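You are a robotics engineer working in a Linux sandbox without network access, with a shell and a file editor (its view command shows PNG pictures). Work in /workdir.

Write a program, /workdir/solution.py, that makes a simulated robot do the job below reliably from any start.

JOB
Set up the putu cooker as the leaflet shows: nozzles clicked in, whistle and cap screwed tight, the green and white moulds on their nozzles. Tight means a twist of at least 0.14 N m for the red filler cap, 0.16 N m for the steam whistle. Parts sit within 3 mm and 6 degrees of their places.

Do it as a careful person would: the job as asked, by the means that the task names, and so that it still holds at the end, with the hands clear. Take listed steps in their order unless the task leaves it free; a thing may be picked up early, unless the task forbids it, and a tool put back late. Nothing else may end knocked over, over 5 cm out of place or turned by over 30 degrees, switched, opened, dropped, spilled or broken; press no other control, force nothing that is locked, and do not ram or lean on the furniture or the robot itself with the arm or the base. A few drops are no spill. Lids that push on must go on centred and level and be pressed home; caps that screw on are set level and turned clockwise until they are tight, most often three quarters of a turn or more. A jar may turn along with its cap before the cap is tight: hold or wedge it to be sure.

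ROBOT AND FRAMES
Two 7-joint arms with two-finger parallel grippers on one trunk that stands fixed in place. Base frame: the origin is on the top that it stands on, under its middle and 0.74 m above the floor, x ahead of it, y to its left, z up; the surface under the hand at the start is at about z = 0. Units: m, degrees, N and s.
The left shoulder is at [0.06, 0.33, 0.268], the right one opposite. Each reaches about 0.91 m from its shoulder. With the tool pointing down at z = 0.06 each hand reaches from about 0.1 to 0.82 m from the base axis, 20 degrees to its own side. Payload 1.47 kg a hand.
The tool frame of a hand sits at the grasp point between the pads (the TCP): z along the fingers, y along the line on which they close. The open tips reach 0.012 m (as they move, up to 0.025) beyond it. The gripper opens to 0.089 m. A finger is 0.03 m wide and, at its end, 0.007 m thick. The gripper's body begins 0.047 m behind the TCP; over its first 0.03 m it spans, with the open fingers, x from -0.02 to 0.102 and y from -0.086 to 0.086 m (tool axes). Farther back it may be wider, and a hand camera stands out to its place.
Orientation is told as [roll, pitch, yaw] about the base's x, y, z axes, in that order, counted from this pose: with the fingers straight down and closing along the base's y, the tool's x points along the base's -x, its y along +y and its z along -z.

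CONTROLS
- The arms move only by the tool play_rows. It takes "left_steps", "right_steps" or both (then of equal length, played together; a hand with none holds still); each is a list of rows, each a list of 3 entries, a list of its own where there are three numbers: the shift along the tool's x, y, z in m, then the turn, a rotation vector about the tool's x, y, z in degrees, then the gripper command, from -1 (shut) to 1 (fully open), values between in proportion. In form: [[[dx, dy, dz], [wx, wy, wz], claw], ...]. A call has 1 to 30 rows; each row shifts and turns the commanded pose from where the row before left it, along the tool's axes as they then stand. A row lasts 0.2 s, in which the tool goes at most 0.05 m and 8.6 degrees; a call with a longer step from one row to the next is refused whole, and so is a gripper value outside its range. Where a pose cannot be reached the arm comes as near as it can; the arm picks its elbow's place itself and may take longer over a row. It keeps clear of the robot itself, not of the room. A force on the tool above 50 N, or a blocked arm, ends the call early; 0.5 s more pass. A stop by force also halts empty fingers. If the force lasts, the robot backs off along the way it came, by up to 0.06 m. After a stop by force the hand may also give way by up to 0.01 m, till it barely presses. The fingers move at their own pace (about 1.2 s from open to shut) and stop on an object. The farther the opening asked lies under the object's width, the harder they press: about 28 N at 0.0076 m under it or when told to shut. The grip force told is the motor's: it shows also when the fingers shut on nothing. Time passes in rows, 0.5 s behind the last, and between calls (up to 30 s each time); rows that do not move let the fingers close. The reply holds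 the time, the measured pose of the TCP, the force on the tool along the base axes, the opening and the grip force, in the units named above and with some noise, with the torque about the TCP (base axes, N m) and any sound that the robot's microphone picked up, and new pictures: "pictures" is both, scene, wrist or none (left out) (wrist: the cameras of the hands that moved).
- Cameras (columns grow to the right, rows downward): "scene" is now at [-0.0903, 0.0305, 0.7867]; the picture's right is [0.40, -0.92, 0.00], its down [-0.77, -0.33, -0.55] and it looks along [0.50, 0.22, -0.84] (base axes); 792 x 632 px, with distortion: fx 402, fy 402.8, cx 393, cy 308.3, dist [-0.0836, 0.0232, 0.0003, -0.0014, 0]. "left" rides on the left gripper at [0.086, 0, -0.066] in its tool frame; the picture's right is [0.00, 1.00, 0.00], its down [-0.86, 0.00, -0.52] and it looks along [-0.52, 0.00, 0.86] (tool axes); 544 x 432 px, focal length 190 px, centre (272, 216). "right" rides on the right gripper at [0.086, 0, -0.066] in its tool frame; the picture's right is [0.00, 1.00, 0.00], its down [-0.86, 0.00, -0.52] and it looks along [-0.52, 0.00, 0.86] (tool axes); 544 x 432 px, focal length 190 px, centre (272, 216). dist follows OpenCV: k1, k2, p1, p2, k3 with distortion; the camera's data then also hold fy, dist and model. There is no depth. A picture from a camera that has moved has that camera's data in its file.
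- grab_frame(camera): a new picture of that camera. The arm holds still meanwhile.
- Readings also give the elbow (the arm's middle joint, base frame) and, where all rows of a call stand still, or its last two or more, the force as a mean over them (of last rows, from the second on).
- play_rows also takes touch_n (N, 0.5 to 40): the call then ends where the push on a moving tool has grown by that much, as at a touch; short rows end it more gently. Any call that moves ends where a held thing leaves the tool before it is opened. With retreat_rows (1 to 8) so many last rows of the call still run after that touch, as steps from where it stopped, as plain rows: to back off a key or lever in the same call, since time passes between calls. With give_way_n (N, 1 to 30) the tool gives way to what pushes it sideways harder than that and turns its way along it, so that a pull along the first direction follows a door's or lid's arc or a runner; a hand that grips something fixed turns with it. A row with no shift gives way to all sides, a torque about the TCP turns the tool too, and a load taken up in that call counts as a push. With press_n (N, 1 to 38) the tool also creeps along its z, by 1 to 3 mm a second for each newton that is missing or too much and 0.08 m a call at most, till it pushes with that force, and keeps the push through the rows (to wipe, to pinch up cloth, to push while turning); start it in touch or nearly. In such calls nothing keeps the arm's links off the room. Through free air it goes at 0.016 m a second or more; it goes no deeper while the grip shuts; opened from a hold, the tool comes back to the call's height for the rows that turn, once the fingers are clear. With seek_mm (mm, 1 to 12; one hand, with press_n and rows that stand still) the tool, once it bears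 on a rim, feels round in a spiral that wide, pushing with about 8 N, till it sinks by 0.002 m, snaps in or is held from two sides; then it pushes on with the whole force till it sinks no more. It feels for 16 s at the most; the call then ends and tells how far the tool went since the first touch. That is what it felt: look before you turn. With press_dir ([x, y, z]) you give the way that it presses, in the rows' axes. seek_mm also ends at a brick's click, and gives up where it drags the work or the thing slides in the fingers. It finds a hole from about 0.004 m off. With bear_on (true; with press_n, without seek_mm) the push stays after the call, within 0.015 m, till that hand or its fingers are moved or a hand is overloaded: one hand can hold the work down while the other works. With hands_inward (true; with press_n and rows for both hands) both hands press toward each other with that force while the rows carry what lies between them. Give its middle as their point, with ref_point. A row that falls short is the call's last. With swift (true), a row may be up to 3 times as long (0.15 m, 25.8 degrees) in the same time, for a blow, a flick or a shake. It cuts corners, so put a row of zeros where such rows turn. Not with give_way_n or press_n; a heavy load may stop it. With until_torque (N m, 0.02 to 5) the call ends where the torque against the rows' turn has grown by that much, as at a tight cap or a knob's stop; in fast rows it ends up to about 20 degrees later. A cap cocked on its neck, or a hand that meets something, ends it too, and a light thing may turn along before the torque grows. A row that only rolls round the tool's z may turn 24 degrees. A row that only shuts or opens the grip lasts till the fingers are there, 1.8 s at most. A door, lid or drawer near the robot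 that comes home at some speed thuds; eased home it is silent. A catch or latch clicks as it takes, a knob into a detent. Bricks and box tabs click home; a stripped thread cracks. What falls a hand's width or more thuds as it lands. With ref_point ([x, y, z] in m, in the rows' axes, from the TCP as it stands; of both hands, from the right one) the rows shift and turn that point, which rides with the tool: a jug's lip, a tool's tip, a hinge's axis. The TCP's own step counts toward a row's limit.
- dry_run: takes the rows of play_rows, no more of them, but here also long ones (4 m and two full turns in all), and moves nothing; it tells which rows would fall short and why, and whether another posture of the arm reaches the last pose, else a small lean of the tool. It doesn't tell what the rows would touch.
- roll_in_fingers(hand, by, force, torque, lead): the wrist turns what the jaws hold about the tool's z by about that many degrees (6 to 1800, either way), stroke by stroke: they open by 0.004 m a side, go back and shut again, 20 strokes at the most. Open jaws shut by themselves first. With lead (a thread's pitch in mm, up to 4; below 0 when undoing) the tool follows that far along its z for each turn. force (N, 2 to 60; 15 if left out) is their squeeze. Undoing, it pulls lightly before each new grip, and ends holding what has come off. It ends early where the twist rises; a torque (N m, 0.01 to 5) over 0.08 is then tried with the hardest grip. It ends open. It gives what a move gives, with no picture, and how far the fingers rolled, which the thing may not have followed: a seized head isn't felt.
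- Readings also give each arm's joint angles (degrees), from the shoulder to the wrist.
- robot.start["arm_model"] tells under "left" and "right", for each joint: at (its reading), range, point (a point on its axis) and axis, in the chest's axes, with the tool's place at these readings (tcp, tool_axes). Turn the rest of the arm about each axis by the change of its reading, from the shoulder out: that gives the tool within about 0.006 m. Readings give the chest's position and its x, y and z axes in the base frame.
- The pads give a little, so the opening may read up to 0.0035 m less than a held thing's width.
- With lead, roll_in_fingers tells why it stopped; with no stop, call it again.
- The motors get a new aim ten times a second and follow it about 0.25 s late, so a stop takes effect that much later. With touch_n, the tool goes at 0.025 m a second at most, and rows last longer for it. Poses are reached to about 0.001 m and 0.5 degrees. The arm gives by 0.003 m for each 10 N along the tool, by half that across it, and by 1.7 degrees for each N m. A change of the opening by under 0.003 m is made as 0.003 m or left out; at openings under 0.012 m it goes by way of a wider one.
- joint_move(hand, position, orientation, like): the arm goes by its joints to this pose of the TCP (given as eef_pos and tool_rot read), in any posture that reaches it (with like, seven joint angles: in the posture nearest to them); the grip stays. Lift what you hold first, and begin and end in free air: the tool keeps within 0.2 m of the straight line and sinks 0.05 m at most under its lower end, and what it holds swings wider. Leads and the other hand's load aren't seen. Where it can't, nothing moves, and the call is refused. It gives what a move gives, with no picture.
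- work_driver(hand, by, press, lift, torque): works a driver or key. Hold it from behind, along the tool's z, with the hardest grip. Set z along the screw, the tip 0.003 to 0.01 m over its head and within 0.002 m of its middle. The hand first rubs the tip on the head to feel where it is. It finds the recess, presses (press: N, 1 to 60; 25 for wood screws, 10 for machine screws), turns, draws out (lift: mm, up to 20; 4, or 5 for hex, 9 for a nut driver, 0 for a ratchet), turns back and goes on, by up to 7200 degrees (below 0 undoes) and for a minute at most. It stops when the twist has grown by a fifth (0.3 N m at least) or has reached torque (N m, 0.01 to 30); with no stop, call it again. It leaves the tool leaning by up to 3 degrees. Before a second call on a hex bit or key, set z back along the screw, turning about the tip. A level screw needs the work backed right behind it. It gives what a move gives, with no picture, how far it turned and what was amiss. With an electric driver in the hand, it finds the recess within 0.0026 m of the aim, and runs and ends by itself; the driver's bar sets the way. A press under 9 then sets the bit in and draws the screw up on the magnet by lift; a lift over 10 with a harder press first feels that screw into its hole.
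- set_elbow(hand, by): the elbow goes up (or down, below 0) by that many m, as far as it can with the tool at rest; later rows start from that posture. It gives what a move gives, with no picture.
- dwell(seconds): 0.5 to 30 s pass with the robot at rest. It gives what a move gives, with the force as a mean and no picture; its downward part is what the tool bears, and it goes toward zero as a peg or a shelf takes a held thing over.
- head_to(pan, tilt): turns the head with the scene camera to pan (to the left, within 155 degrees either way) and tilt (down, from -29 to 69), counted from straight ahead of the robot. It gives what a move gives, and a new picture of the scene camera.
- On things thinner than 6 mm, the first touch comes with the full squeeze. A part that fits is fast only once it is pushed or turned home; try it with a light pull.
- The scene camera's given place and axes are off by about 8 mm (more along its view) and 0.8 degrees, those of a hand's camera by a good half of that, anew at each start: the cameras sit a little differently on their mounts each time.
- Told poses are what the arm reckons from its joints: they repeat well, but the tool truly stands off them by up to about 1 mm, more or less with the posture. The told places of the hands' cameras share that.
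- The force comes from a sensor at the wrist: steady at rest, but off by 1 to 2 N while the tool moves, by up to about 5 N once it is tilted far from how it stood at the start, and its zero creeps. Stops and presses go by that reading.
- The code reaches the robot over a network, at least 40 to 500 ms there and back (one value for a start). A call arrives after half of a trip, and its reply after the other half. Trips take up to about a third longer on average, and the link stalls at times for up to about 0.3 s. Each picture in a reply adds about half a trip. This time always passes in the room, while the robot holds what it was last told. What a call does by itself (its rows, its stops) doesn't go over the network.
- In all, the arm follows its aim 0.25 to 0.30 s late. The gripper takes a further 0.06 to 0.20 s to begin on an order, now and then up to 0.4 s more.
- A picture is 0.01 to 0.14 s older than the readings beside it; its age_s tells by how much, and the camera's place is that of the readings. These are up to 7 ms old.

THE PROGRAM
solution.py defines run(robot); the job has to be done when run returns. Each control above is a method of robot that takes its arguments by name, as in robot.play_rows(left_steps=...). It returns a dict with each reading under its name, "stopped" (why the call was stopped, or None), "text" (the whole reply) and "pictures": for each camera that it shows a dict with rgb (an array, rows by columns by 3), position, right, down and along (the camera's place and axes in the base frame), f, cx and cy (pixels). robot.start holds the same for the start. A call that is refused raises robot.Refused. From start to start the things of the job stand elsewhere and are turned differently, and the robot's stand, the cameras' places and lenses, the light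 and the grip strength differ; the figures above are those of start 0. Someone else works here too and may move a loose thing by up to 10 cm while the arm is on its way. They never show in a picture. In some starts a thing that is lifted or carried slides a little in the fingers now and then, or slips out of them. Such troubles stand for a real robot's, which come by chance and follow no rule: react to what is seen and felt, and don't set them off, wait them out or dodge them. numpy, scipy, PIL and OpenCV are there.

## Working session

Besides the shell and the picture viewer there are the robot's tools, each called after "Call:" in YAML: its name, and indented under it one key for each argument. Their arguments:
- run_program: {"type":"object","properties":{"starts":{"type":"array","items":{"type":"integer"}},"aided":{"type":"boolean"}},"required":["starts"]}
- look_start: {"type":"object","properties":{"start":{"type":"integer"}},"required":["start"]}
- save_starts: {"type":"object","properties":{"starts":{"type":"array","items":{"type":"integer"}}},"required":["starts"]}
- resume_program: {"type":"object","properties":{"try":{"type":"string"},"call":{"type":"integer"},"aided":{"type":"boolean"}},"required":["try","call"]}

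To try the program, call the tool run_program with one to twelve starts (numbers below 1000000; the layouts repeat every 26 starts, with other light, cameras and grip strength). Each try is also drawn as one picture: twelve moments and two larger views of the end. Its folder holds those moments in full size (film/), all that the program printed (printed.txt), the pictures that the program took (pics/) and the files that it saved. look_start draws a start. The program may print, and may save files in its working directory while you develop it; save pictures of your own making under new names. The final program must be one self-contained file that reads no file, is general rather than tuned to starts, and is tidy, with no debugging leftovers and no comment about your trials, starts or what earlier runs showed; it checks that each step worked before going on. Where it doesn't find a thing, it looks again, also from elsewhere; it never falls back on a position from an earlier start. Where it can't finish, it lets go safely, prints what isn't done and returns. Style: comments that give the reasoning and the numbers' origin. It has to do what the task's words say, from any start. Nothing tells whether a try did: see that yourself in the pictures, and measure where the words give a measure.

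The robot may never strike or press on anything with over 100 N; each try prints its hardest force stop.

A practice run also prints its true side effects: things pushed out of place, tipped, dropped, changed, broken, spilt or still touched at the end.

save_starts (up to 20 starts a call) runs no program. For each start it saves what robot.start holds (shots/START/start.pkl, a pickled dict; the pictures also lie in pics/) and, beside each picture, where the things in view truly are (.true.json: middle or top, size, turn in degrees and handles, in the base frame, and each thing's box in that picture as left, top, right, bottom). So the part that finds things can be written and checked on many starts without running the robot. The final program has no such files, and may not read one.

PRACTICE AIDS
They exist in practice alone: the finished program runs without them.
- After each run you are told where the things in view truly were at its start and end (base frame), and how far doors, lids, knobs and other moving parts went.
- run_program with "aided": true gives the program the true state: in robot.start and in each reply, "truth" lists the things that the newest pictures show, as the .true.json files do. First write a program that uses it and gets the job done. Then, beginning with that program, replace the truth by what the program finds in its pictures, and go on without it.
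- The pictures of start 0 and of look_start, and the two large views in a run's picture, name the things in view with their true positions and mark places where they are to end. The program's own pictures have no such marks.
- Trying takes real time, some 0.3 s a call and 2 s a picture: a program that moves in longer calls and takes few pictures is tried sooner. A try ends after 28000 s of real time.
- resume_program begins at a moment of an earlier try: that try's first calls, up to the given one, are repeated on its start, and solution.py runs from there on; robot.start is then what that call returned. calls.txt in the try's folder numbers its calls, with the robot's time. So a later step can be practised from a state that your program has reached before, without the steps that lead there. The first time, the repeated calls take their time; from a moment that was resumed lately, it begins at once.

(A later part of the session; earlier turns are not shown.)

```bash
cd /workdir && ls && wc -l src/*.py && cat src/f_room.py
```

```text
build.py
clean_ctx6.py
clean_ctx7.py
col.py
data
dbg.py
dev.py
e1.py
e2.py
e3.py
ed.py
geo1.py
geo2.py
geo3.py
inj.py
lib0.py
lint.py
m.png
m1.png
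m2.png
mont.py
o1.txt
o2.txt
p.py
pics
resume.py
runs
shots
sm.py
solution.py
src
start0
t1.py
t10.py
t11.py
t12.py
t13.py
t14.py
t15.py
t16.py
t17.py
t18.py
t19.py
t2.py
t20.py
t21.py
t22.py
t23.py
t24.py
t25.py
t26.py
t27.py
t28.py
t29.py
t3.py
t30.py
t31.py
t32.py
t33.py
t34.py
t35.py
t36.py
t37.py
t38.py
t39.py
t4.py
t40.py
t41.py
t42.py
t43.py
t44.py
t45.py
t46.py
t47.py
t48.py
t49.py
t5.py
t50.py
t51.py
t6.py
t7.py
t8.py
t9.py
v
x1.py
x2.py
x3.py
x4.py
x5.py
   240 src/a_head.py
   356 src/b_vision.py
   161 src/c_boiler.py
   174 src/e_arm.py
   289 src/f_room.py
   171 src/g_survey.py
   342 src/h_plan.py
   488 src/i_job.py
  2221 total


# ---------------------------------------------------------------- keeping clear

def box_distance(offsets, half):
    """Signed distance from a box with these half sizes, for offsets from its middle."""
    beyond = np.abs(offsets) - half
    return np.linalg.norm(np.maximum(beyond, 0), axis=-1) + np.minimum(beyond.max(-1), 0)


@dataclass(frozen=True, eq=False)
class Block:
    """A box that stands on the top, grown by a radius."""
    base: Pose
    half: tuple
    height: float
    radius: float = 0.

    def distance(self, points):
        return box_distance((points - self.base.p) @ self.base.R, [*self.half, self.height]) - self.radius

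    def corners(self):
        return self.base.apply(lattice(*[[-h, h] for h in self.half], [0, self.height]))

    def edges(self):
        """Points 8 mm apart along its upper and its upright edges, which could cut into the side of the hand."""
        top = np.array([(-1, -1, 1), (1, -1, 1), (1, 1, 1), (-1, 1, 1)]) * [*self.half, self.height]
        ends = [*zip(top, np.roll(top, 1, axis=0)), *zip(top, top * [1, 1, 0])]
        return self.base.apply(np.vstack([np.linspace(a, b, int(math.dist(a, b) / .008), False) for a, b in ends]))


def hand_boxes(width, held=None):
    """The hand as boxes (low corner, high corner) in the tool frame; it is symmetric in y."""
    knuckle = width / 2 + .042
    boxes = [(block.min(0), block.max(0)) for block in finger_blocks(width)[3:]]
    boxes += [((-.020, -knuckle, -.085), (.022, knuckle, -.047)),      # palm
              ((-.040, -.050, -.170), (.040, .050, -.077)),            # motor
              ((.020, -.032, -.130), (.104, .032, -.047))]             # camera
    if held:
        boxes.append((held.cloud().min(0), held.cloud().max(0)))
    return np.array(boxes)


def hand_distance(boxes, points):
    """The least distance of each row of points (tool frame) from the hand."""
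    folded = points.astype(np.float32)
    folded[..., 1] = np.abs(folded[..., 1])
    return np.min([box_distance(folded - (low + high) / 2, (high - low) / 2).min(-1)
                   for low, high in boxes.astype(np.float32)], axis=0)


class Room:
    """What is known to stand on the top."""

    def __init__(self, shoulders):
        # The arms' columns and the head's pole, as they measure in the pictures.
        self.robot = [Block(flat_pose(*s[:2], 0), (0, 0), .28, .065) for s in shoulders]
        self.robot.append(Block(flat_pose(-.03, 0, 0), (.03, 0), .85, .06))
        # The robot itself keeps the middle of a finger up to 0.082 from a column's axis, as dry_run tells.
        self.guards = [Block(flat_pose(*s[:2], 0), (0, 0), .04, .082) for s in shoulders]
        self.parked = []        # the room that it keeps round the parked arm
        self.boiler = self.board = self.tray = None     # their poses
        self.back = None        # the x at which the shelves and the leaflet begin
        self.shelf = None       # the y at which the left shelf begins
        self.loose = []
        self.fitted = []        # parts on the boiler, in its frame
        self.doubt, self.dice = 0., np.random.default_rng(0)    # to vary the plans after a setback

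    def forget(self, part):
        self.loose = [other for other in self.loose if not other.same(part)]

    def on_boiler(self):
        return [part.moved(self.boiler) for part in FITTINGS + self.fitted] if self.boiler else []

    def pegs(self):
        return [upright("peg", xy, BOARD_Z).moved(self.board) for xy in PEGS] if self.board else []

    def supports(self):
        """The flat things that a part may lie on."""
        sizes = ((self.boiler, LID_HALF, LID_Z), (self.board, BOARD_HALF, BOARD_Z), (self.tray, TRAY_HALF, TRAY_Z))
        return [Block(*size) for size in sizes if size[0]]

    def shelves(self):
        """The left shelf, the boxes on it and the right shelf. Till a setback, one plain wall stands for them."""
        corners = ((.008, 0, SHELF_Z), (.04, .03, FURNITURE_Z), (0, -1 - LEAFLET_BAY, FURNITURE_Z))
        return [Block(flat_pose(self.back + x + .2, self.shelf + y + .5, 0), (.2, .5), height)
                for x, y, height in corners if self.doubt and self.shelf is not None]

    def blocks(self):
        blocks = self.robot + self.parked + self.supports() + self.shelves()
        if self.boiler:
            blocks.append(Block(self.boiler, (BOILER_HALF[0], .04), LID_Z - .012))      # the handles
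        if self.back:
            lean = LEAFLET_LEAN if self.shelves() else 0
            front = Pose(np.array([self.back, 0, 0]), turn([0, 1, 0], lean))
            blocks.append(Block(front @ flat_pose(1, 0, 0), (1, 2), FURNITURE_Z / math.cos(math.radians(lean))))
            blocks.append(Block(flat_pose(self.back + 1.15, 0, 0), (1, 2), FURNITURE_Z + .1))   # the wall
        return blocks

    def cloud(self, without=None):
        parts = [part for part in self.loose + self.pegs() + self.on_boiler() if not part.same(without)]
        boxes = self.supports() + self.shelves() + ([Block(self.tray, TRAY_HALF, TRAY_RIM_Z)] if self.tray else [])
        return np.vstack([np.empty((0, 3))] + [part.cloud() for part in parts] + [box.edges() for box in boxes])

    def ground(self, xy):
        """The height of the surface at this place."""
        return max([b.height for b in self.supports() if b.distance(np.array([xy[0], xy[1], 0])) < 0] + [0.])

    def hidden(self, view, point, kind, without=None):
        """The pixels of a view that tell nothing about a part of this kind at this point.

        That is what stands before it, and what has its colour, since no edge shows against that.
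        """
        way = view.camera.p - point
        masks = [part for part in self.loose + self.pegs() + self.on_boiler() if not part.same(without)
                 and (COLOURS.get(part.kind) == COLOURS[kind] or (part.centre - point) @ way > 0)]
        sight = point + np.outer(np.linspace(.2, 1, 20), way)
        walls = [Block(block.base, (.05, .05), block.height) for block in self.robot] + self.supports()
        return view.cover(masks, [wall.corners() for wall in walls
                                  if wall.height > point[2] + .02 and wall.distance(sight).min() < .02])

    def clearance(self, p, R, width, held=None, without=None):
        """The gap between the hand and everything else, for rows of tool poses; 0.03 at the most."""
        boxes = hand_boxes(width, held)
        corners = np.vstack([lattice(*box.T) for box in boxes])
        corners = np.vstack([corners, corners * [1, -1, 1]])
        points = p[:, None] + corners @ R.transpose(0, 2, 1)
        gap = np.minimum(points[..., 2].min(1), .03)
        for block in self.blocks():
            gap = np.minimum(gap, block.distance(points).min(1))
        for guard in self.guards:
            gap = np.minimum(gap, guard.distance(p[:, None] + (corners * [0, 1, 1]) @ R.transpose(0, 2, 1)).min(1))
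        cloud, free = self.cloud(without), np.flatnonzero(gap > 0)
        for first in range(0, len(free), 40):
            rows = free[first:first + 40]
            span = points[rows].reshape(-1, 3)
            near = cloud[((cloud > span.min(0) - .03) & (cloud < span.max(0) + .03)).all(1)]
            if len(near):
                gap[rows] = np.minimum(gap[rows], hand_distance(boxes, (near - p[rows, None]) @ R[rows]))
        return gap

    def arm_clearance(self, chain, joints):
        """The same for the forearm and the wrist, taken as balls 0.06 in radius."""
        tcp, R, points, _ = chain.forward(joints)
        balls = np.stack([points[:, 3], (points[:, 3] + points[:, 5]) / 2, points[:, 5], points[:, 6],
                          tcp - .2 * R[:, :, 2]], 1)
        return np.min([balls[..., 2]] + [block.distance(balls) for block in self.blocks()], axis=(0, 2)) - .06

    def reach(self, chain, p, R, flipped, ways=()):
        """Joint angles for rows of tool poses, from which the tool can also go straight by each of the ways.

        NaN where the arm can't do that or has no room.
        """
        joints = chain.solve(p, R, chain.seeds(p, R, flipped))
        for ends in [joints] + [chain.follow(joints, p + way, R) for way in ways]:
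            found = np.isfinite(ends[:, 0])
            if found.any():
                found[found] = self.arm_clearance(chain, ends[found]) > .005
            joints[~found] = np.nan
        return joints


# ---------------------------------------------------------------- getting about

def between(start, end, step):
    """Postures from start (left out) to end, no joint turning by more than step from one to the next."""
    return np.linspace(start, end, 1 + max(1, math.ceil(np.max(np.abs(end - start) / step))))[1:]


def spare_room(room, arm, postures):
    """What is left of the gap round the hand and the arm in these postures, beyond a margin of 25 mm."""
    p, R = arm.chain.forward(postures)[:2]
    return np.minimum(room.clearance(p, R, arm.width, arm.held) - .025, room.arm_clearance(arm.chain, postures))


def widens(spare):
    """For each point of a path, whether it has the margin or at least as much room as any point before it."""
    return spare >= np.minimum(np.maximum.accumulate(spare) - .002, 0)


def exits(room, arm, joints):
    """Straight ways from a posture into free air: (cost, shift, posture at the end), the cheapest first.

    They run up, back along the tool, or up at a slant. Staying in the posture counts as one of them.
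    """
    pose = arm.chain.pose(joints)
    directions = np.array([UP, -pose.R[:, 2]] + [direction(50, azimuth) for azimuth in range(0, 360, 45)])
    lengths, path = np.arange(0, .201, .01), [np.tile(joints, (len(directions), 1))]
    for length in lengths[1:]:
        path.append(arm.chain.follow(path[-1], pose.p + length * directions, pose.R))
    found = []
    for way, postures in zip(directions, np.stack(path, 1)):
        spare = spare_room(room, arm, postures[np.isfinite(postures[:, 0])])
        found += [(lengths[k] + .2 * (1 - way[2]), lengths[k] * way, postures[k]) for k in (2, 4, 7, 10, 14, 20)
                  if k < len(spare) and spare[k] >= 0 and widens(spare[:k]).all()]
    return [(0, 0 * UP, joints)] + sorted(found, key=lambda entry: entry[0])[:14]


def route(room, arm, start, goal, height, cramped=False):
    """The postures by which to swing from start to goal with the margin to spare, or None.

    It may rise to a height, if one is given. Between cramped ends it is enough that the gap
    widens from either end till it has that margin.
    """
    over_start, over_goal = arm.chain.raised(start, height), arm.chain.raised(goal, height)
    for stops in [[]] + [[over_start], [over_goal], [over_start, over_goal]] * (height > 0):
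        stops = [start, *stops, goal]
        spare = spare_room(room, arm, np.vstack([start] + [between(a, b, 4) for a, b in zip(stops, stops[1:])]))
        if (widens(spare) | widens(spare[::-1])[::-1] if cramped else spare >= 0).all():
            # In short legs the robot's own path can't stray far from the checked one.
            return np.vstack([between(a, b, [60, 30, 60, 30, 45, 40, 120]) for a, b in zip(stops, stops[1:])])
    return None


def plan_travel(room, arm, joints):
    """The way to a posture: a straight shift out, the postures to swing by, and whether a straight way in follows.

    A part is carried as low as can be, so that it doesn't fall far if it should slip.
    """
    legs = route(room, arm, arm.joints, joints, 0 if arm.held else .37)
    if legs is not None:
        return 0 * UP, legs, False
    ends = sorted(product(exits(room, arm, arm.joints), exits(room, arm, joints)),
                  key=lambda pair: pair[0][0] + pair[1][0])
    manners = [(0, False), (.26, False)] * bool(arm.held) + [(.37, False), (.37, True)]
    for manner, ((_, out, start), (_, back, goal)) in product(manners, ends):
        legs = route(room, arm, start, goal, *manner)
        if legs is not None:
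            return out, legs, back.any()
    raise Setback("there is no free way for the arm")


def travel(room, arm, joints):
    """Bring the arm to a posture without touching anything."""
    (out, legs, way_in), target = plan_travel(room, arm, joints), arm.chain.pose(joints)
    arrived = (not out.any() or arm.shift(out)) and all(arm.swing(leg) for leg in legs)
    if not (arrived and (not way_in or arm.line(target))):
        raise Setback(f"the arm was stopped on its way: {arm.stopped}")
    if np.linalg.norm(arm.pose.p - target.p) > .004:
        arm.aim = arm.pose
        raise Setback("the arm fell short")


def park(room, arm):
    """Turn an arm out to its own side, with the tool 0.44 out and 0.37 high.

    Its upper arm then stands upright, and the robot keeps the other arm about 0.13 from that.
    """
    rest = np.array([math.copysign(100, arm.chain.shoulder[1]) * arm.chain.axes[0, 2], -7, 0, 104, 0, 83, 0])
    room.parked = []
    if np.abs(arm.joints - rest).max() > 3:
        travel(room, arm, rest)
    room.parked = [Block(flat_pose(*arm.chain.shoulder[:2], 0), (0, 0), .6, .13)]


def outlooks(room, arm, point, distance, count, slant, face):
    """Postures in which the hand camera sees a point, from sides as different as can be.

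    The ray to the point leans by slant from the tool's z; at 22 it passes above the fingers. The
    tool points down if it can; it leans for a point close to the shoulder or far from it, or to
    see an upright face whose normal is given.
    """
    outward = unit((point - arm.chain.shoulder if face is None else face) * [1, 1, 0])
    choices = lattice(np.arange(0, 360, 15), [0, 15, 30, -15, -30], [1, 1.25, 1.6])
    R = np.array([turn(np.cross(UP, outward), lean) @ turn(UP, yaw) @ TOOL_DOWN for yaw, lean, _ in choices])
    rays = R @ direction(slant, 180)
    p = point - rays * distance * choices[:, 2:] - R @ HAND_CAMERA
    joints = room.reach(arm.chain, p, R, flipped=False)
    cost = np.abs(choices[:, 1]) / 40 + choices[:, 2] - 1 + np.abs(joints[:, 6]) / 3000
    cost += room.doubt * room.dice.random(len(cost)) / 2 + (0 if face is None else 5 * rays @ face)
    cost[~(room.clearance(p, R, arm.width, arm.held) > .029) | np.isnan(cost) | (rays[:, 2] > -.55)] = np.inf
    chosen = []
    while len(chosen) < count and np.isfinite(cost).any():
        chosen.append(cost.argmin())
        cost = cost + 2 * np.exp(-np.linalg.norm(R[:, :, 0] - R[chosen[-1], :, 0], axis=1) / .7)
        cost[chosen[-1]] = np.inf
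    return sorted(joints[chosen], key=lambda posture: posture[6] * (1 if arm.joints[6] < 0 else -1))


def look(room, arm, point, distance, count, slant=22, face=None):
    """Views of a point from up to count sides."""
    views = []
    for posture in outlooks(room, arm, point, distance, count, slant, face):
        try:
            travel(room, arm, posture)
        except Setback:
            continue
        views.append(arm.view())
    return views
```

```bash
cd /workdir && cat src/h_plan.py
```

```text
# ---------------------------------------------------------------- planning a grasp

# The straight stretches that the pads may hold: (from this height, to this, the width that the
# fingers read there, whether the part can be fitted when held so).
HOLDS = {"cap": [(0, .0163, .0368, True)],
         "whistle": [(0, .0134, .0252, True), (.020, .040, .0150, True)],
         "nozzle": [(.016, .028, .0228, True), (.0135, .0153, .0396, False)],
         "mould": [(.040, .0706, .0360, True)]}
# The tilts in which a part may be let go on a flat place: it then stays, or falls into its nearest rest.
RELAY_TILTS = {"cap": (0, 20, 90), "whistle": (95,), "nozzle": (35, 50), "mould": (0, 90)}
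RELAY_COST = 3.5    # as much as working with the tool leaning by 75 degrees
STROKE = 100        # a turn that roll_in_fingers makes forwards only
SPARE = .012        # the fingers come open by this much more than the part's width
RUN_UP = .075       # the straight way along the tool's z to a grasp: longer than the whistle
SLIDE = .035        # how far the boiler may be slid aside, once: a thing may end up to 0.05 out of place
SLIDE_GAP, SLIDE_OPENING = .005, .07    # the fingers' distance from it before and after that, and their opening


@dataclass(frozen=True, eq=False)
class Grip:
    """A way to hold a part: where it is in the tool frame, between pads that close across its axis.

    In a rough grip the part sits as it happens to, and can only be put down again.
    """
    held: Part
    width: float
    fits: bool
    cost: float = 0.
    rough: bool = False

    @property
    def pitch(self):
        """The angle between the part's axis and the tool's; above 0 where its top leans to the camera."""
        return math.degrees(math.atan2(self.held.axis[0], -self.held.axis[2]))


@dataclass(frozen=True, eq=False)
class Stance:
    """A pose of the tool at work, and the posture for it."""
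    pose: Pose
    joints: np.ndarray

    def posture(self, chain, way):
        """The posture with the tool shifted by way."""
        joints = chain.follow(self.joints, self.pose.shifted(way).p[None], self.pose.R)[0]
        if np.isnan(joints[0]):
            raise Setback("the arm can't come straight to its work")
        return joints


@lru_cache(maxsize=None)
def grips_for(kind):
    """The grips at each pitch between tool and part: the firmest one, and the shallowest ones.

    The line of contact has to lie well inside the pads, and the rest of the part outside the hand.
    """
    grips = []
    for (low, high, width, fits), pitch in product(HOLDS[kind], range(-180, 180, 10)):
        axis, length, tip = direction(180 - pitch, 0), high - low, tip_depth(width)
        cloud = Part(kind, -axis * (low + high) / 2, axis).cloud(.003)
        line = np.outer(np.linspace(-.5, .5, 21) * length, axis)
        found = {}
        for depth, side in product((.001, .0025, .004, .006, .008, .011, .014), (0, -.005, .005, -.010, .010)):
            middle = np.array([side, 0, tip - depth])
            inset = np.minimum(.015 - np.abs(line[:, 0] + side), depth - line[:, 2])
            share = np.mean(inset > .002)
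            if inset.max() < .0039 or share * length < min(.005, .9 * length):
                continue
            if hand_distance(hand_boxes(width + .004), cloud + middle) < .001:
                continue
            cost = 1 - share + max(0, 1 - inset.max() / .008) + abs(side) / .03
            grip = Grip(Part(kind, middle - axis * (low + high) / 2, axis), width, fits, cost)
            found.setdefault(side, grip)
            found["firmest"] = min(found.get("firmest", grip), grip, key=lambda grip: grip.cost)
        grips += list(dict.fromkeys(found[key] for key in ("firmest", -.010, 0, .010) if key in found))
    return grips


def axial_grip(kind, width, tips):
    """The grip with the tool on the part's axis and the fingertips at this height over its foot."""
    return Grip(Part(kind, np.array([0, 0, tip_depth(width) + tips]), -UP), width, True)


# For turning, the tips stay 3 mm or more above the lid to the end. For pressing, they stand on
# the nozzle's flange, 2 mm clear of its dome on either side.
FASTENING = {"cap": axial_grip("cap", .0368, .0045), "whistle": axial_grip("whistle", .0252, .0025),
             "nozzle": axial_grip("nozzle", .0268, .0153)}


def poses_round(held, part, rolls):
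    """The tool poses in which the held part is where part is, rolled about its axis from level jaws."""
    def frame(axis, jaws):
        jaws = unit(jaws - axis * (jaws @ axis))
        return np.column_stack([np.cross(jaws, axis), jaws, axis])

    level = np.cross(UP, part.axis) if 1 < part.tilt < 179 else np.array([0., 1, 0])
    R = (Rotation.from_rotvec(np.outer(np.radians(rolls), part.axis)).as_matrix()
         @ frame(part.axis, level) @ frame(held.axis, np.array([0., 1, 0])).T)
    return part.foot - R @ held.foot, R


def aligned(tool, held, part):
    """The pose, turned as little as can be from the tool's, in which the held part is where part is."""
    axis = tool.R @ held.axis
    R = turn(unit(np.cross(axis, part.axis)), angle_between(axis, part.axis)) @ tool.R
    return Pose(part.foot - R @ held.foot, R)


def rate(room, arm, p, R, width, part, taking, onward=(.06 * UP,)):
    """Costs and postures for rows of tool poses at work on a part; the cost is infinite where it can't be.

    The hand has to come along its z if it is taking the part, and to go on by each onward shift.
    It is cheaper the less it leans and the more room it has. 1.5 mm covers what the fits may be off.
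    """
    lean = np.degrees(np.arccos(np.clip(-R[:, 2, 2], -1, 1)))
    cost, joints = np.where(lean < 88, (lean / 40) ** 2, np.inf), np.full((len(p), 7), np.nan)
    ways = [np.tile(way, (len(p), 1)) for way in onward] + [-RUN_UP * R[:, :, 2]] * taking
    for way in [0 * p] + ways:
        rows = np.flatnonzero(np.isfinite(cost))
        if len(rows):
            gap = room.clearance((p + way)[rows], R[rows], width + SPARE, without=part)
            cost[rows] += np.where(gap > .0015, 3 * np.exp(-np.maximum(gap, 0) / .003), np.inf)
    for flipped in (False, True):
        rows = np.flatnonzero(np.isfinite(cost) & np.isnan(joints[:, 0]))
        if len(rows):
            joints[rows] = room.reach(arm.chain, p[rows], R[rows], flipped, [way[rows] for way in ways])
            cost[rows] += 2.5 * flipped
    cost[np.isnan(joints[:, 0])] = np.inf
    return cost, joints


class Options:
    """All stances for some grips on a part in some poses; the arrays run by grip, pose and roll."""

    def __init__(self, room, arm, grips, parts, taking, rolls=range(0, 360, 15)):
        self.grips, shape = grips, (len(grips), len(parts), len(rolls))
        self.p, self.R = np.zeros(shape + (3,)), np.zeros(shape + (3, 3))
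        self.cost, self.joints = np.zeros(shape), np.zeros(shape + (7,))
        for (i, grip), (j, part) in product(enumerate(grips), enumerate(parts)):
            self.p[i, j], self.R[i, j] = poses_round(grip.held, part, np.array(rolls))
        for width in {grip.width for grip in grips}:
            rows = np.array([grip.width == width for grip in grips])
            cost, joints = rate(room, arm, self.p[rows].reshape(-1, 3), self.R[rows].reshape(-1, 3, 3),
                                width, parts[0], taking)
            self.cost[rows], self.joints[rows] = cost.reshape(-1, *shape[1:]), joints.reshape(-1, *shape[1:], 7)
        # A second try should not just repeat the first.
        self.cost += room.doubt * room.dice.random(shape)

    @property
    def least(self):
        """Each grip's least cost."""
        return self.cost.min((1, 2), initial=np.inf)

    def stance(self, row):
        """The cheapest stance for the grip in this row."""
        best = (row, *np.unravel_index(self.cost[row].argmin(), self.cost.shape[1:]))
        return Stance(Pose(self.p[best], self.R[best]), self.joints[best])


def fitting_options(room, arm, grips, station):
    """Stances at a station. The camera should stand over the lid: it sees best what is beneath it."""
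    part = station.at_height(REST_Z[station.kind]).moved(room.boiler)
    options = Options(room, arm, grips, [part], False)
    options.cost += .3 * (1 - options.R[..., 0] @ unit((room.boiler.p - part.foot) * [1, 1, 0]))
    for cost, grip in zip(options.cost, grips):
        cost += abs(grip.pitch) / 60 + max(0, -15 - grip.pitch) / 10 if grip.fits else np.inf
    return options


def free_spots(room, arm, part):
    """Flat places between a part and the boiler, on the board if may be, easy to reach and with 55 mm free."""
    xs, ys = np.arange(room.back - .43, room.back - .12, .02), room.boiler.p[1] + np.arange(-.42, .42, .02)
    spots = np.array([[x, y, room.ground((x, y))] for x, y in product(xs, ys)])
    free = cKDTree(room.cloud(part)[:, :2]).query(spots[:, :2])[0]
    radius = np.linalg.norm((spots - arm.chain.shoulder)[:, :2], axis=1)
    cost = np.linalg.norm(spots - part.foot, axis=1) + np.linalg.norm(spots - room.boiler.p, axis=1)
    cost += np.abs(radius - .4) + .2 * (spots[:, 2] != BOARD_Z)
    cramped = np.min([guard.distance(spots) for guard in room.guards], axis=0) < .19
    cost[(free < .055) | ~np.isin(spots[:, 2], (0, BOARD_Z)) | cramped] = np.inf
    chosen = []
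    while len(chosen) < 3 and np.isfinite(cost).any():
        chosen.append(spots[cost.argmin()])
        cost[np.linalg.norm(spots - chosen[-1], axis=1) < .1] = np.inf
    return chosen


def relay_options(room, arm, grips, part, station):
    """Stances that put a part down in a free place; their costs include taking it from there to its station."""
    poses = []
    for spot, tilt in product(free_spots(room, arm, part), RELAY_TILTS[part.kind]):
        for azimuth in range(0, 360, 30 if tilt else 90):
            pose = part.centred(spot, direction(max(tilt, 1.5), azimuth))
            poses.append(pose.at_height(pose.foot[2] + spot[2] - pose.rings()[..., 2].min()))
    # The part itself comes first, so that it isn't taken for an obstacle.
    options = Options(room, arm, grips, [part] + poses, False, (0, 180))
    known = [grip for grip in grips_for(part.kind) if grip.fits and -20 <= grip.pitch <= 80]
    onward = fitting_options(room, arm, known, station).least + [grip.cost for grip in known]
    picks = Options(room, arm, known, [part] + poses, True, (0, 180)).cost.min(2)
    # Where no grip would do from there, a further relay has to follow.
    later = np.minimum((picks + onward[:, None]).min(0), [12 + pose.tilt / 10 for pose in [part] + poses])
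    options.cost += np.append(np.inf, RELAY_COST + later[1:])[:, None]
    return options


def plan_pick(room, arm, part, station):
    """The grip and the stance in which to take a part, all the way to its station reckoned in; or None."""
    picks = Options(room, arm, grips_for(part.kind), [part], True)
    rows = np.flatnonzero(np.isfinite(picks.least))
    grips = [picks.grips[row] for row in rows]
    cost = picks.least[rows] + [grip.cost for grip in grips] + plan_places(room, arm, grips, part, station)[0]
    return (grips[cost.argmin()], picks.stance(rows[cost.argmin()])) if np.isfinite(cost).any() else None


def orientations(room, *angles):
    """The tool's axes on a lattice of rolls, pitches and yaws; after a setback, anywhere between its points."""
    points = lattice(*angles) + 0.
    if room.doubt:
        points += room.dice.uniform(-.5, .5, points.shape) * [steps.step for steps in angles]
    return Rotation.from_euler("xyz", points, degrees=True).as_matrix() @ TOOL_DOWN


def rough_picks(room, arm, part, cloud):
    """For each opening, the best grip and stance in which the pads just close on these points of a part.

    Narrow, deep and central grips are the safer ones.
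    """
    tools = orientations(room, range(-20, 21, 10), range(-75, 76, 15), range(0, 360, 15))
    middle, jaws = cloud.mean(0), tools[:, :, 1]
    across = (cloud - middle) @ jaws.T
    widths, offsets = np.ceil(np.ptp(across, axis=0) / .007) * .007, (across.max(0) + across.min(0)) / 2
    # A long part would slew out of pads that meet it at a slant. End to end, they need all of it between them.
    slant = np.abs(jaws @ part.axis)
    square = (part.height < .05) | (slant < .35) | ((slant > .97) & (widths > part.height) & (widths < .08))
    for width in np.unique(widths[square]):
        rows, side, depth = lattice(np.flatnonzero(square & (widths == width)), [-.008, 0, .008], [.002, .006, .01]).T
        R, shifts = tools[rows.astype(int)], np.column_stack([side, offsets[rows.astype(int)], depth])
        shifts[:, 2] -= tip_depth(width)
        p = middle + (R @ shifts[..., None])[..., 0]
        advance = tip_depth(width - .004) - tip_depth(width + SPARE)    # of the tips as they shut
        cost, joints = rate(room, arm, p + advance * R[:, :, 2], R, width, part, True, ())
        cost += (width - 2 * depth + np.abs(side) + math.dist(middle, part.centre)) / .01
        best = (cost + room.doubt * room.dice.random(len(cost))).argmin()
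        if np.isfinite(cost[best]):
            pose = Pose(p[best], R[best])
            yield Grip(part.moved(pose.inverse()), width, False, cost[best], True), Stance(pose, joints[best])


def plan_rough_pick(room, arm, part):
    """A grip and a stance to draw a part out of a tight place, a long one also by either half; or None."""
    cloud = part.cloud()
    upper = (cloud - part.centre) @ part.axis > 0
    pieces = [cloud] + [cloud[upper], cloud[~upper]] * int(part.height > .05)
    plans = [plan for piece in pieces for plan in rough_picks(room, arm, part, piece)]
    return min(plans, key=lambda plan: plan[0].cost, default=None)


def plan_rough_place(room, arm, grip, taken):
    """The stance that puts a part down as it lay, but in a free place; failing that, the one that took it."""
    part = grip.held.moved(taken.pose)
    under = flat_pose(*part.centre[:2], 0).shifted(part.rings()[..., 2].min() * UP)
    poses = [Pose(spot, turn(UP, yaw)) @ under.inverse() @ taken.pose
             for spot in free_spots(room, arm, part) for yaw in range(0, 360, 15)]
    if not poses:
        return taken
    cost, joints = rate(room, arm, np.array([pose.p for pose in poses]), np.array([pose.R for pose in poses]),
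                        grip.width, part, False)
    return Stance(poses[cost.argmin()], joints[cost.argmin()]) if np.isfinite(cost).any() else taken


def plan_push(room, arm, part):
    """A stance behind a part, and the way from there along which the fingertips push it into the open; or None."""
    cloud, others, ground = part.cloud(), cKDTree(room.cloud(part)), room.ground(part.centre)
    gauges = [lambda points: others.query(points)[0]]
    gauges += [block.distance for block in room.blocks() + room.guards if block.height > ground]
    R = orientations(room, range(-15, 16, 15), range(-45, 46, 15), range(0, 360, 30))
    tips = R[:, :, 2] * tip_depth(SPARE)
    tips[:, 2] = (R[:, 2] @ np.vstack(finger_blocks(SPARE)).T).min(1)
    plans = []
    for way in (direction(90, azimuth) for azimuth in range(0, 360, 15)):
        # The part may slide along what it touches, but it must not be pushed into anything, nor off the lid.
        gaps = np.array([[gauge(cloud + length * way).min() for gauge in gauges] for length in (0, .02, .04, .07)])
        if (gaps < np.minimum(gaps[0], .003) - .003).any() or room.ground(part.centre + .07 * way) < ground - .02:
            continue
        for back in (.025, .035, .05):
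            p, length = np.append((part.centre - back * way)[:2], ground + .003) - tips, back + .045
            cost, joints = rate(room, arm, p, R, 0, part, True, np.outer((.25, .5, .75, 1), length * way))
            for start in (p, p - .02 * R[:, :, 2]):
                cost[room.clearance(start, R, SPARE) < .002] = np.inf
            cost += 4 * np.abs(R[:, :, 2] @ way) - min(gaps[-1].min(), .05) / .01 + room.doubt * room.dice.random()
            best = cost.argmin()
            if np.isfinite(cost[best]):
                plans.append((cost[best], Stance(Pose(p[best], R[best]), joints[best]), length * way))
    return min(plans, key=lambda plan: plan[0])[1:] if plans else None


def plan_slide(room, arm, part):
    """A stance beside the boiler, and the way by which the fingers can slide it off a part from there; or None.

    Wide apart and square to its long side they don't turn it, and low down they don't tip it.
    """
    boiler, after = room.boiler, copy(room)
    way = boiler.R[:, 1] * math.copysign(1, (boiler.p - part.centre) @ boiler.R[:, 1])
    after.boiler, side = boiler.shifted(SLIDE * way), LID_HALF[1] + SLIDE_GAP
    swept = Block(boiler.shifted((side + SLIDE / 2) * way), (LID_HALF[0], SLIDE / 2), LID_Z)
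    free = min([swept.distance(room.cloud()).min()] + [block.distance(swept.edges()).min() for block in room.blocks()])
    if free < 0 or part.centre[2] > LID_Z or Block(boiler, LID_HALF, LID_Z).distance(part.centre) > .1:
        return None
    choices = lattice((-90, 90), (10, 25, 40), (.03, .045, .06))
    R = np.array([turn(np.cross(way, UP), lean) @ turn(UP, boiler.yaw + yaw) @ TOOL_DOWN for yaw, lean, _ in choices])
    fingers = np.vstack(finger_blocks(SLIDE_OPENING)) @ R.transpose(0, 2, 1)
    p = boiler.p - np.outer(side + (fingers @ way).max(1), way) + np.outer(choices[:, 2] - fingers[..., 2].min(1), UP)
    cost, joints = rate(room, arm, p, R, SLIDE_OPENING - SPARE, None, True, ())
    cost += rate(after, arm, p + SLIDE * way, R, SLIDE_OPENING - SPARE, None, True, ())[0] + choices[:, 2] / .03
    best = cost.argmin()
    return (Stance(Pose(p[best], R[best]), joints[best]), way) if np.isfinite(cost[best]) else None


def plan_places(room, arm, grips, part, station):
    """For each grip the cost of going on from the pick; and the options at the station and for a relay.

    A relay is only worked out where the station is hard to get at.
    """
    fitting = fitting_options(room, arm, grips, station)
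    if fitting.least.min(initial=np.inf) < 2 * RELAY_COST:
        return fitting.least, fitting, None
    relay = relay_options(room, arm, grips, part, station)
    return np.minimum(fitting.least, relay.least), fitting, relay


def plan_strokes(room, arm, grip, part):
    """The stance from which the tool has the most room to roll a stroke clockwise, and 15 degrees either way."""
    p, R = poses_round(grip.held, part, -np.arange(0, 360, 15))
    cost, joints = rate(room, arm, p, R, grip.width, part, True)
    spans = (np.arange(len(p))[:, None] + np.arange(-1, STROKE // 15 + 3)) % len(p)
    total = cost[spans].sum(1) + room.doubt * room.dice.random(len(p))
    # The wrist must not run into its stop on the way.
    total[~(np.abs(np.diff(joints[spans], axis=1)) < 20).all((1, 2))] = np.inf
    if not np.isfinite(total).any():
        raise Setback("the hand has no room to turn it")
    return Stance(Pose(p[total.argmin()], R[total.argmin()]), joints[total.argmin()])
```

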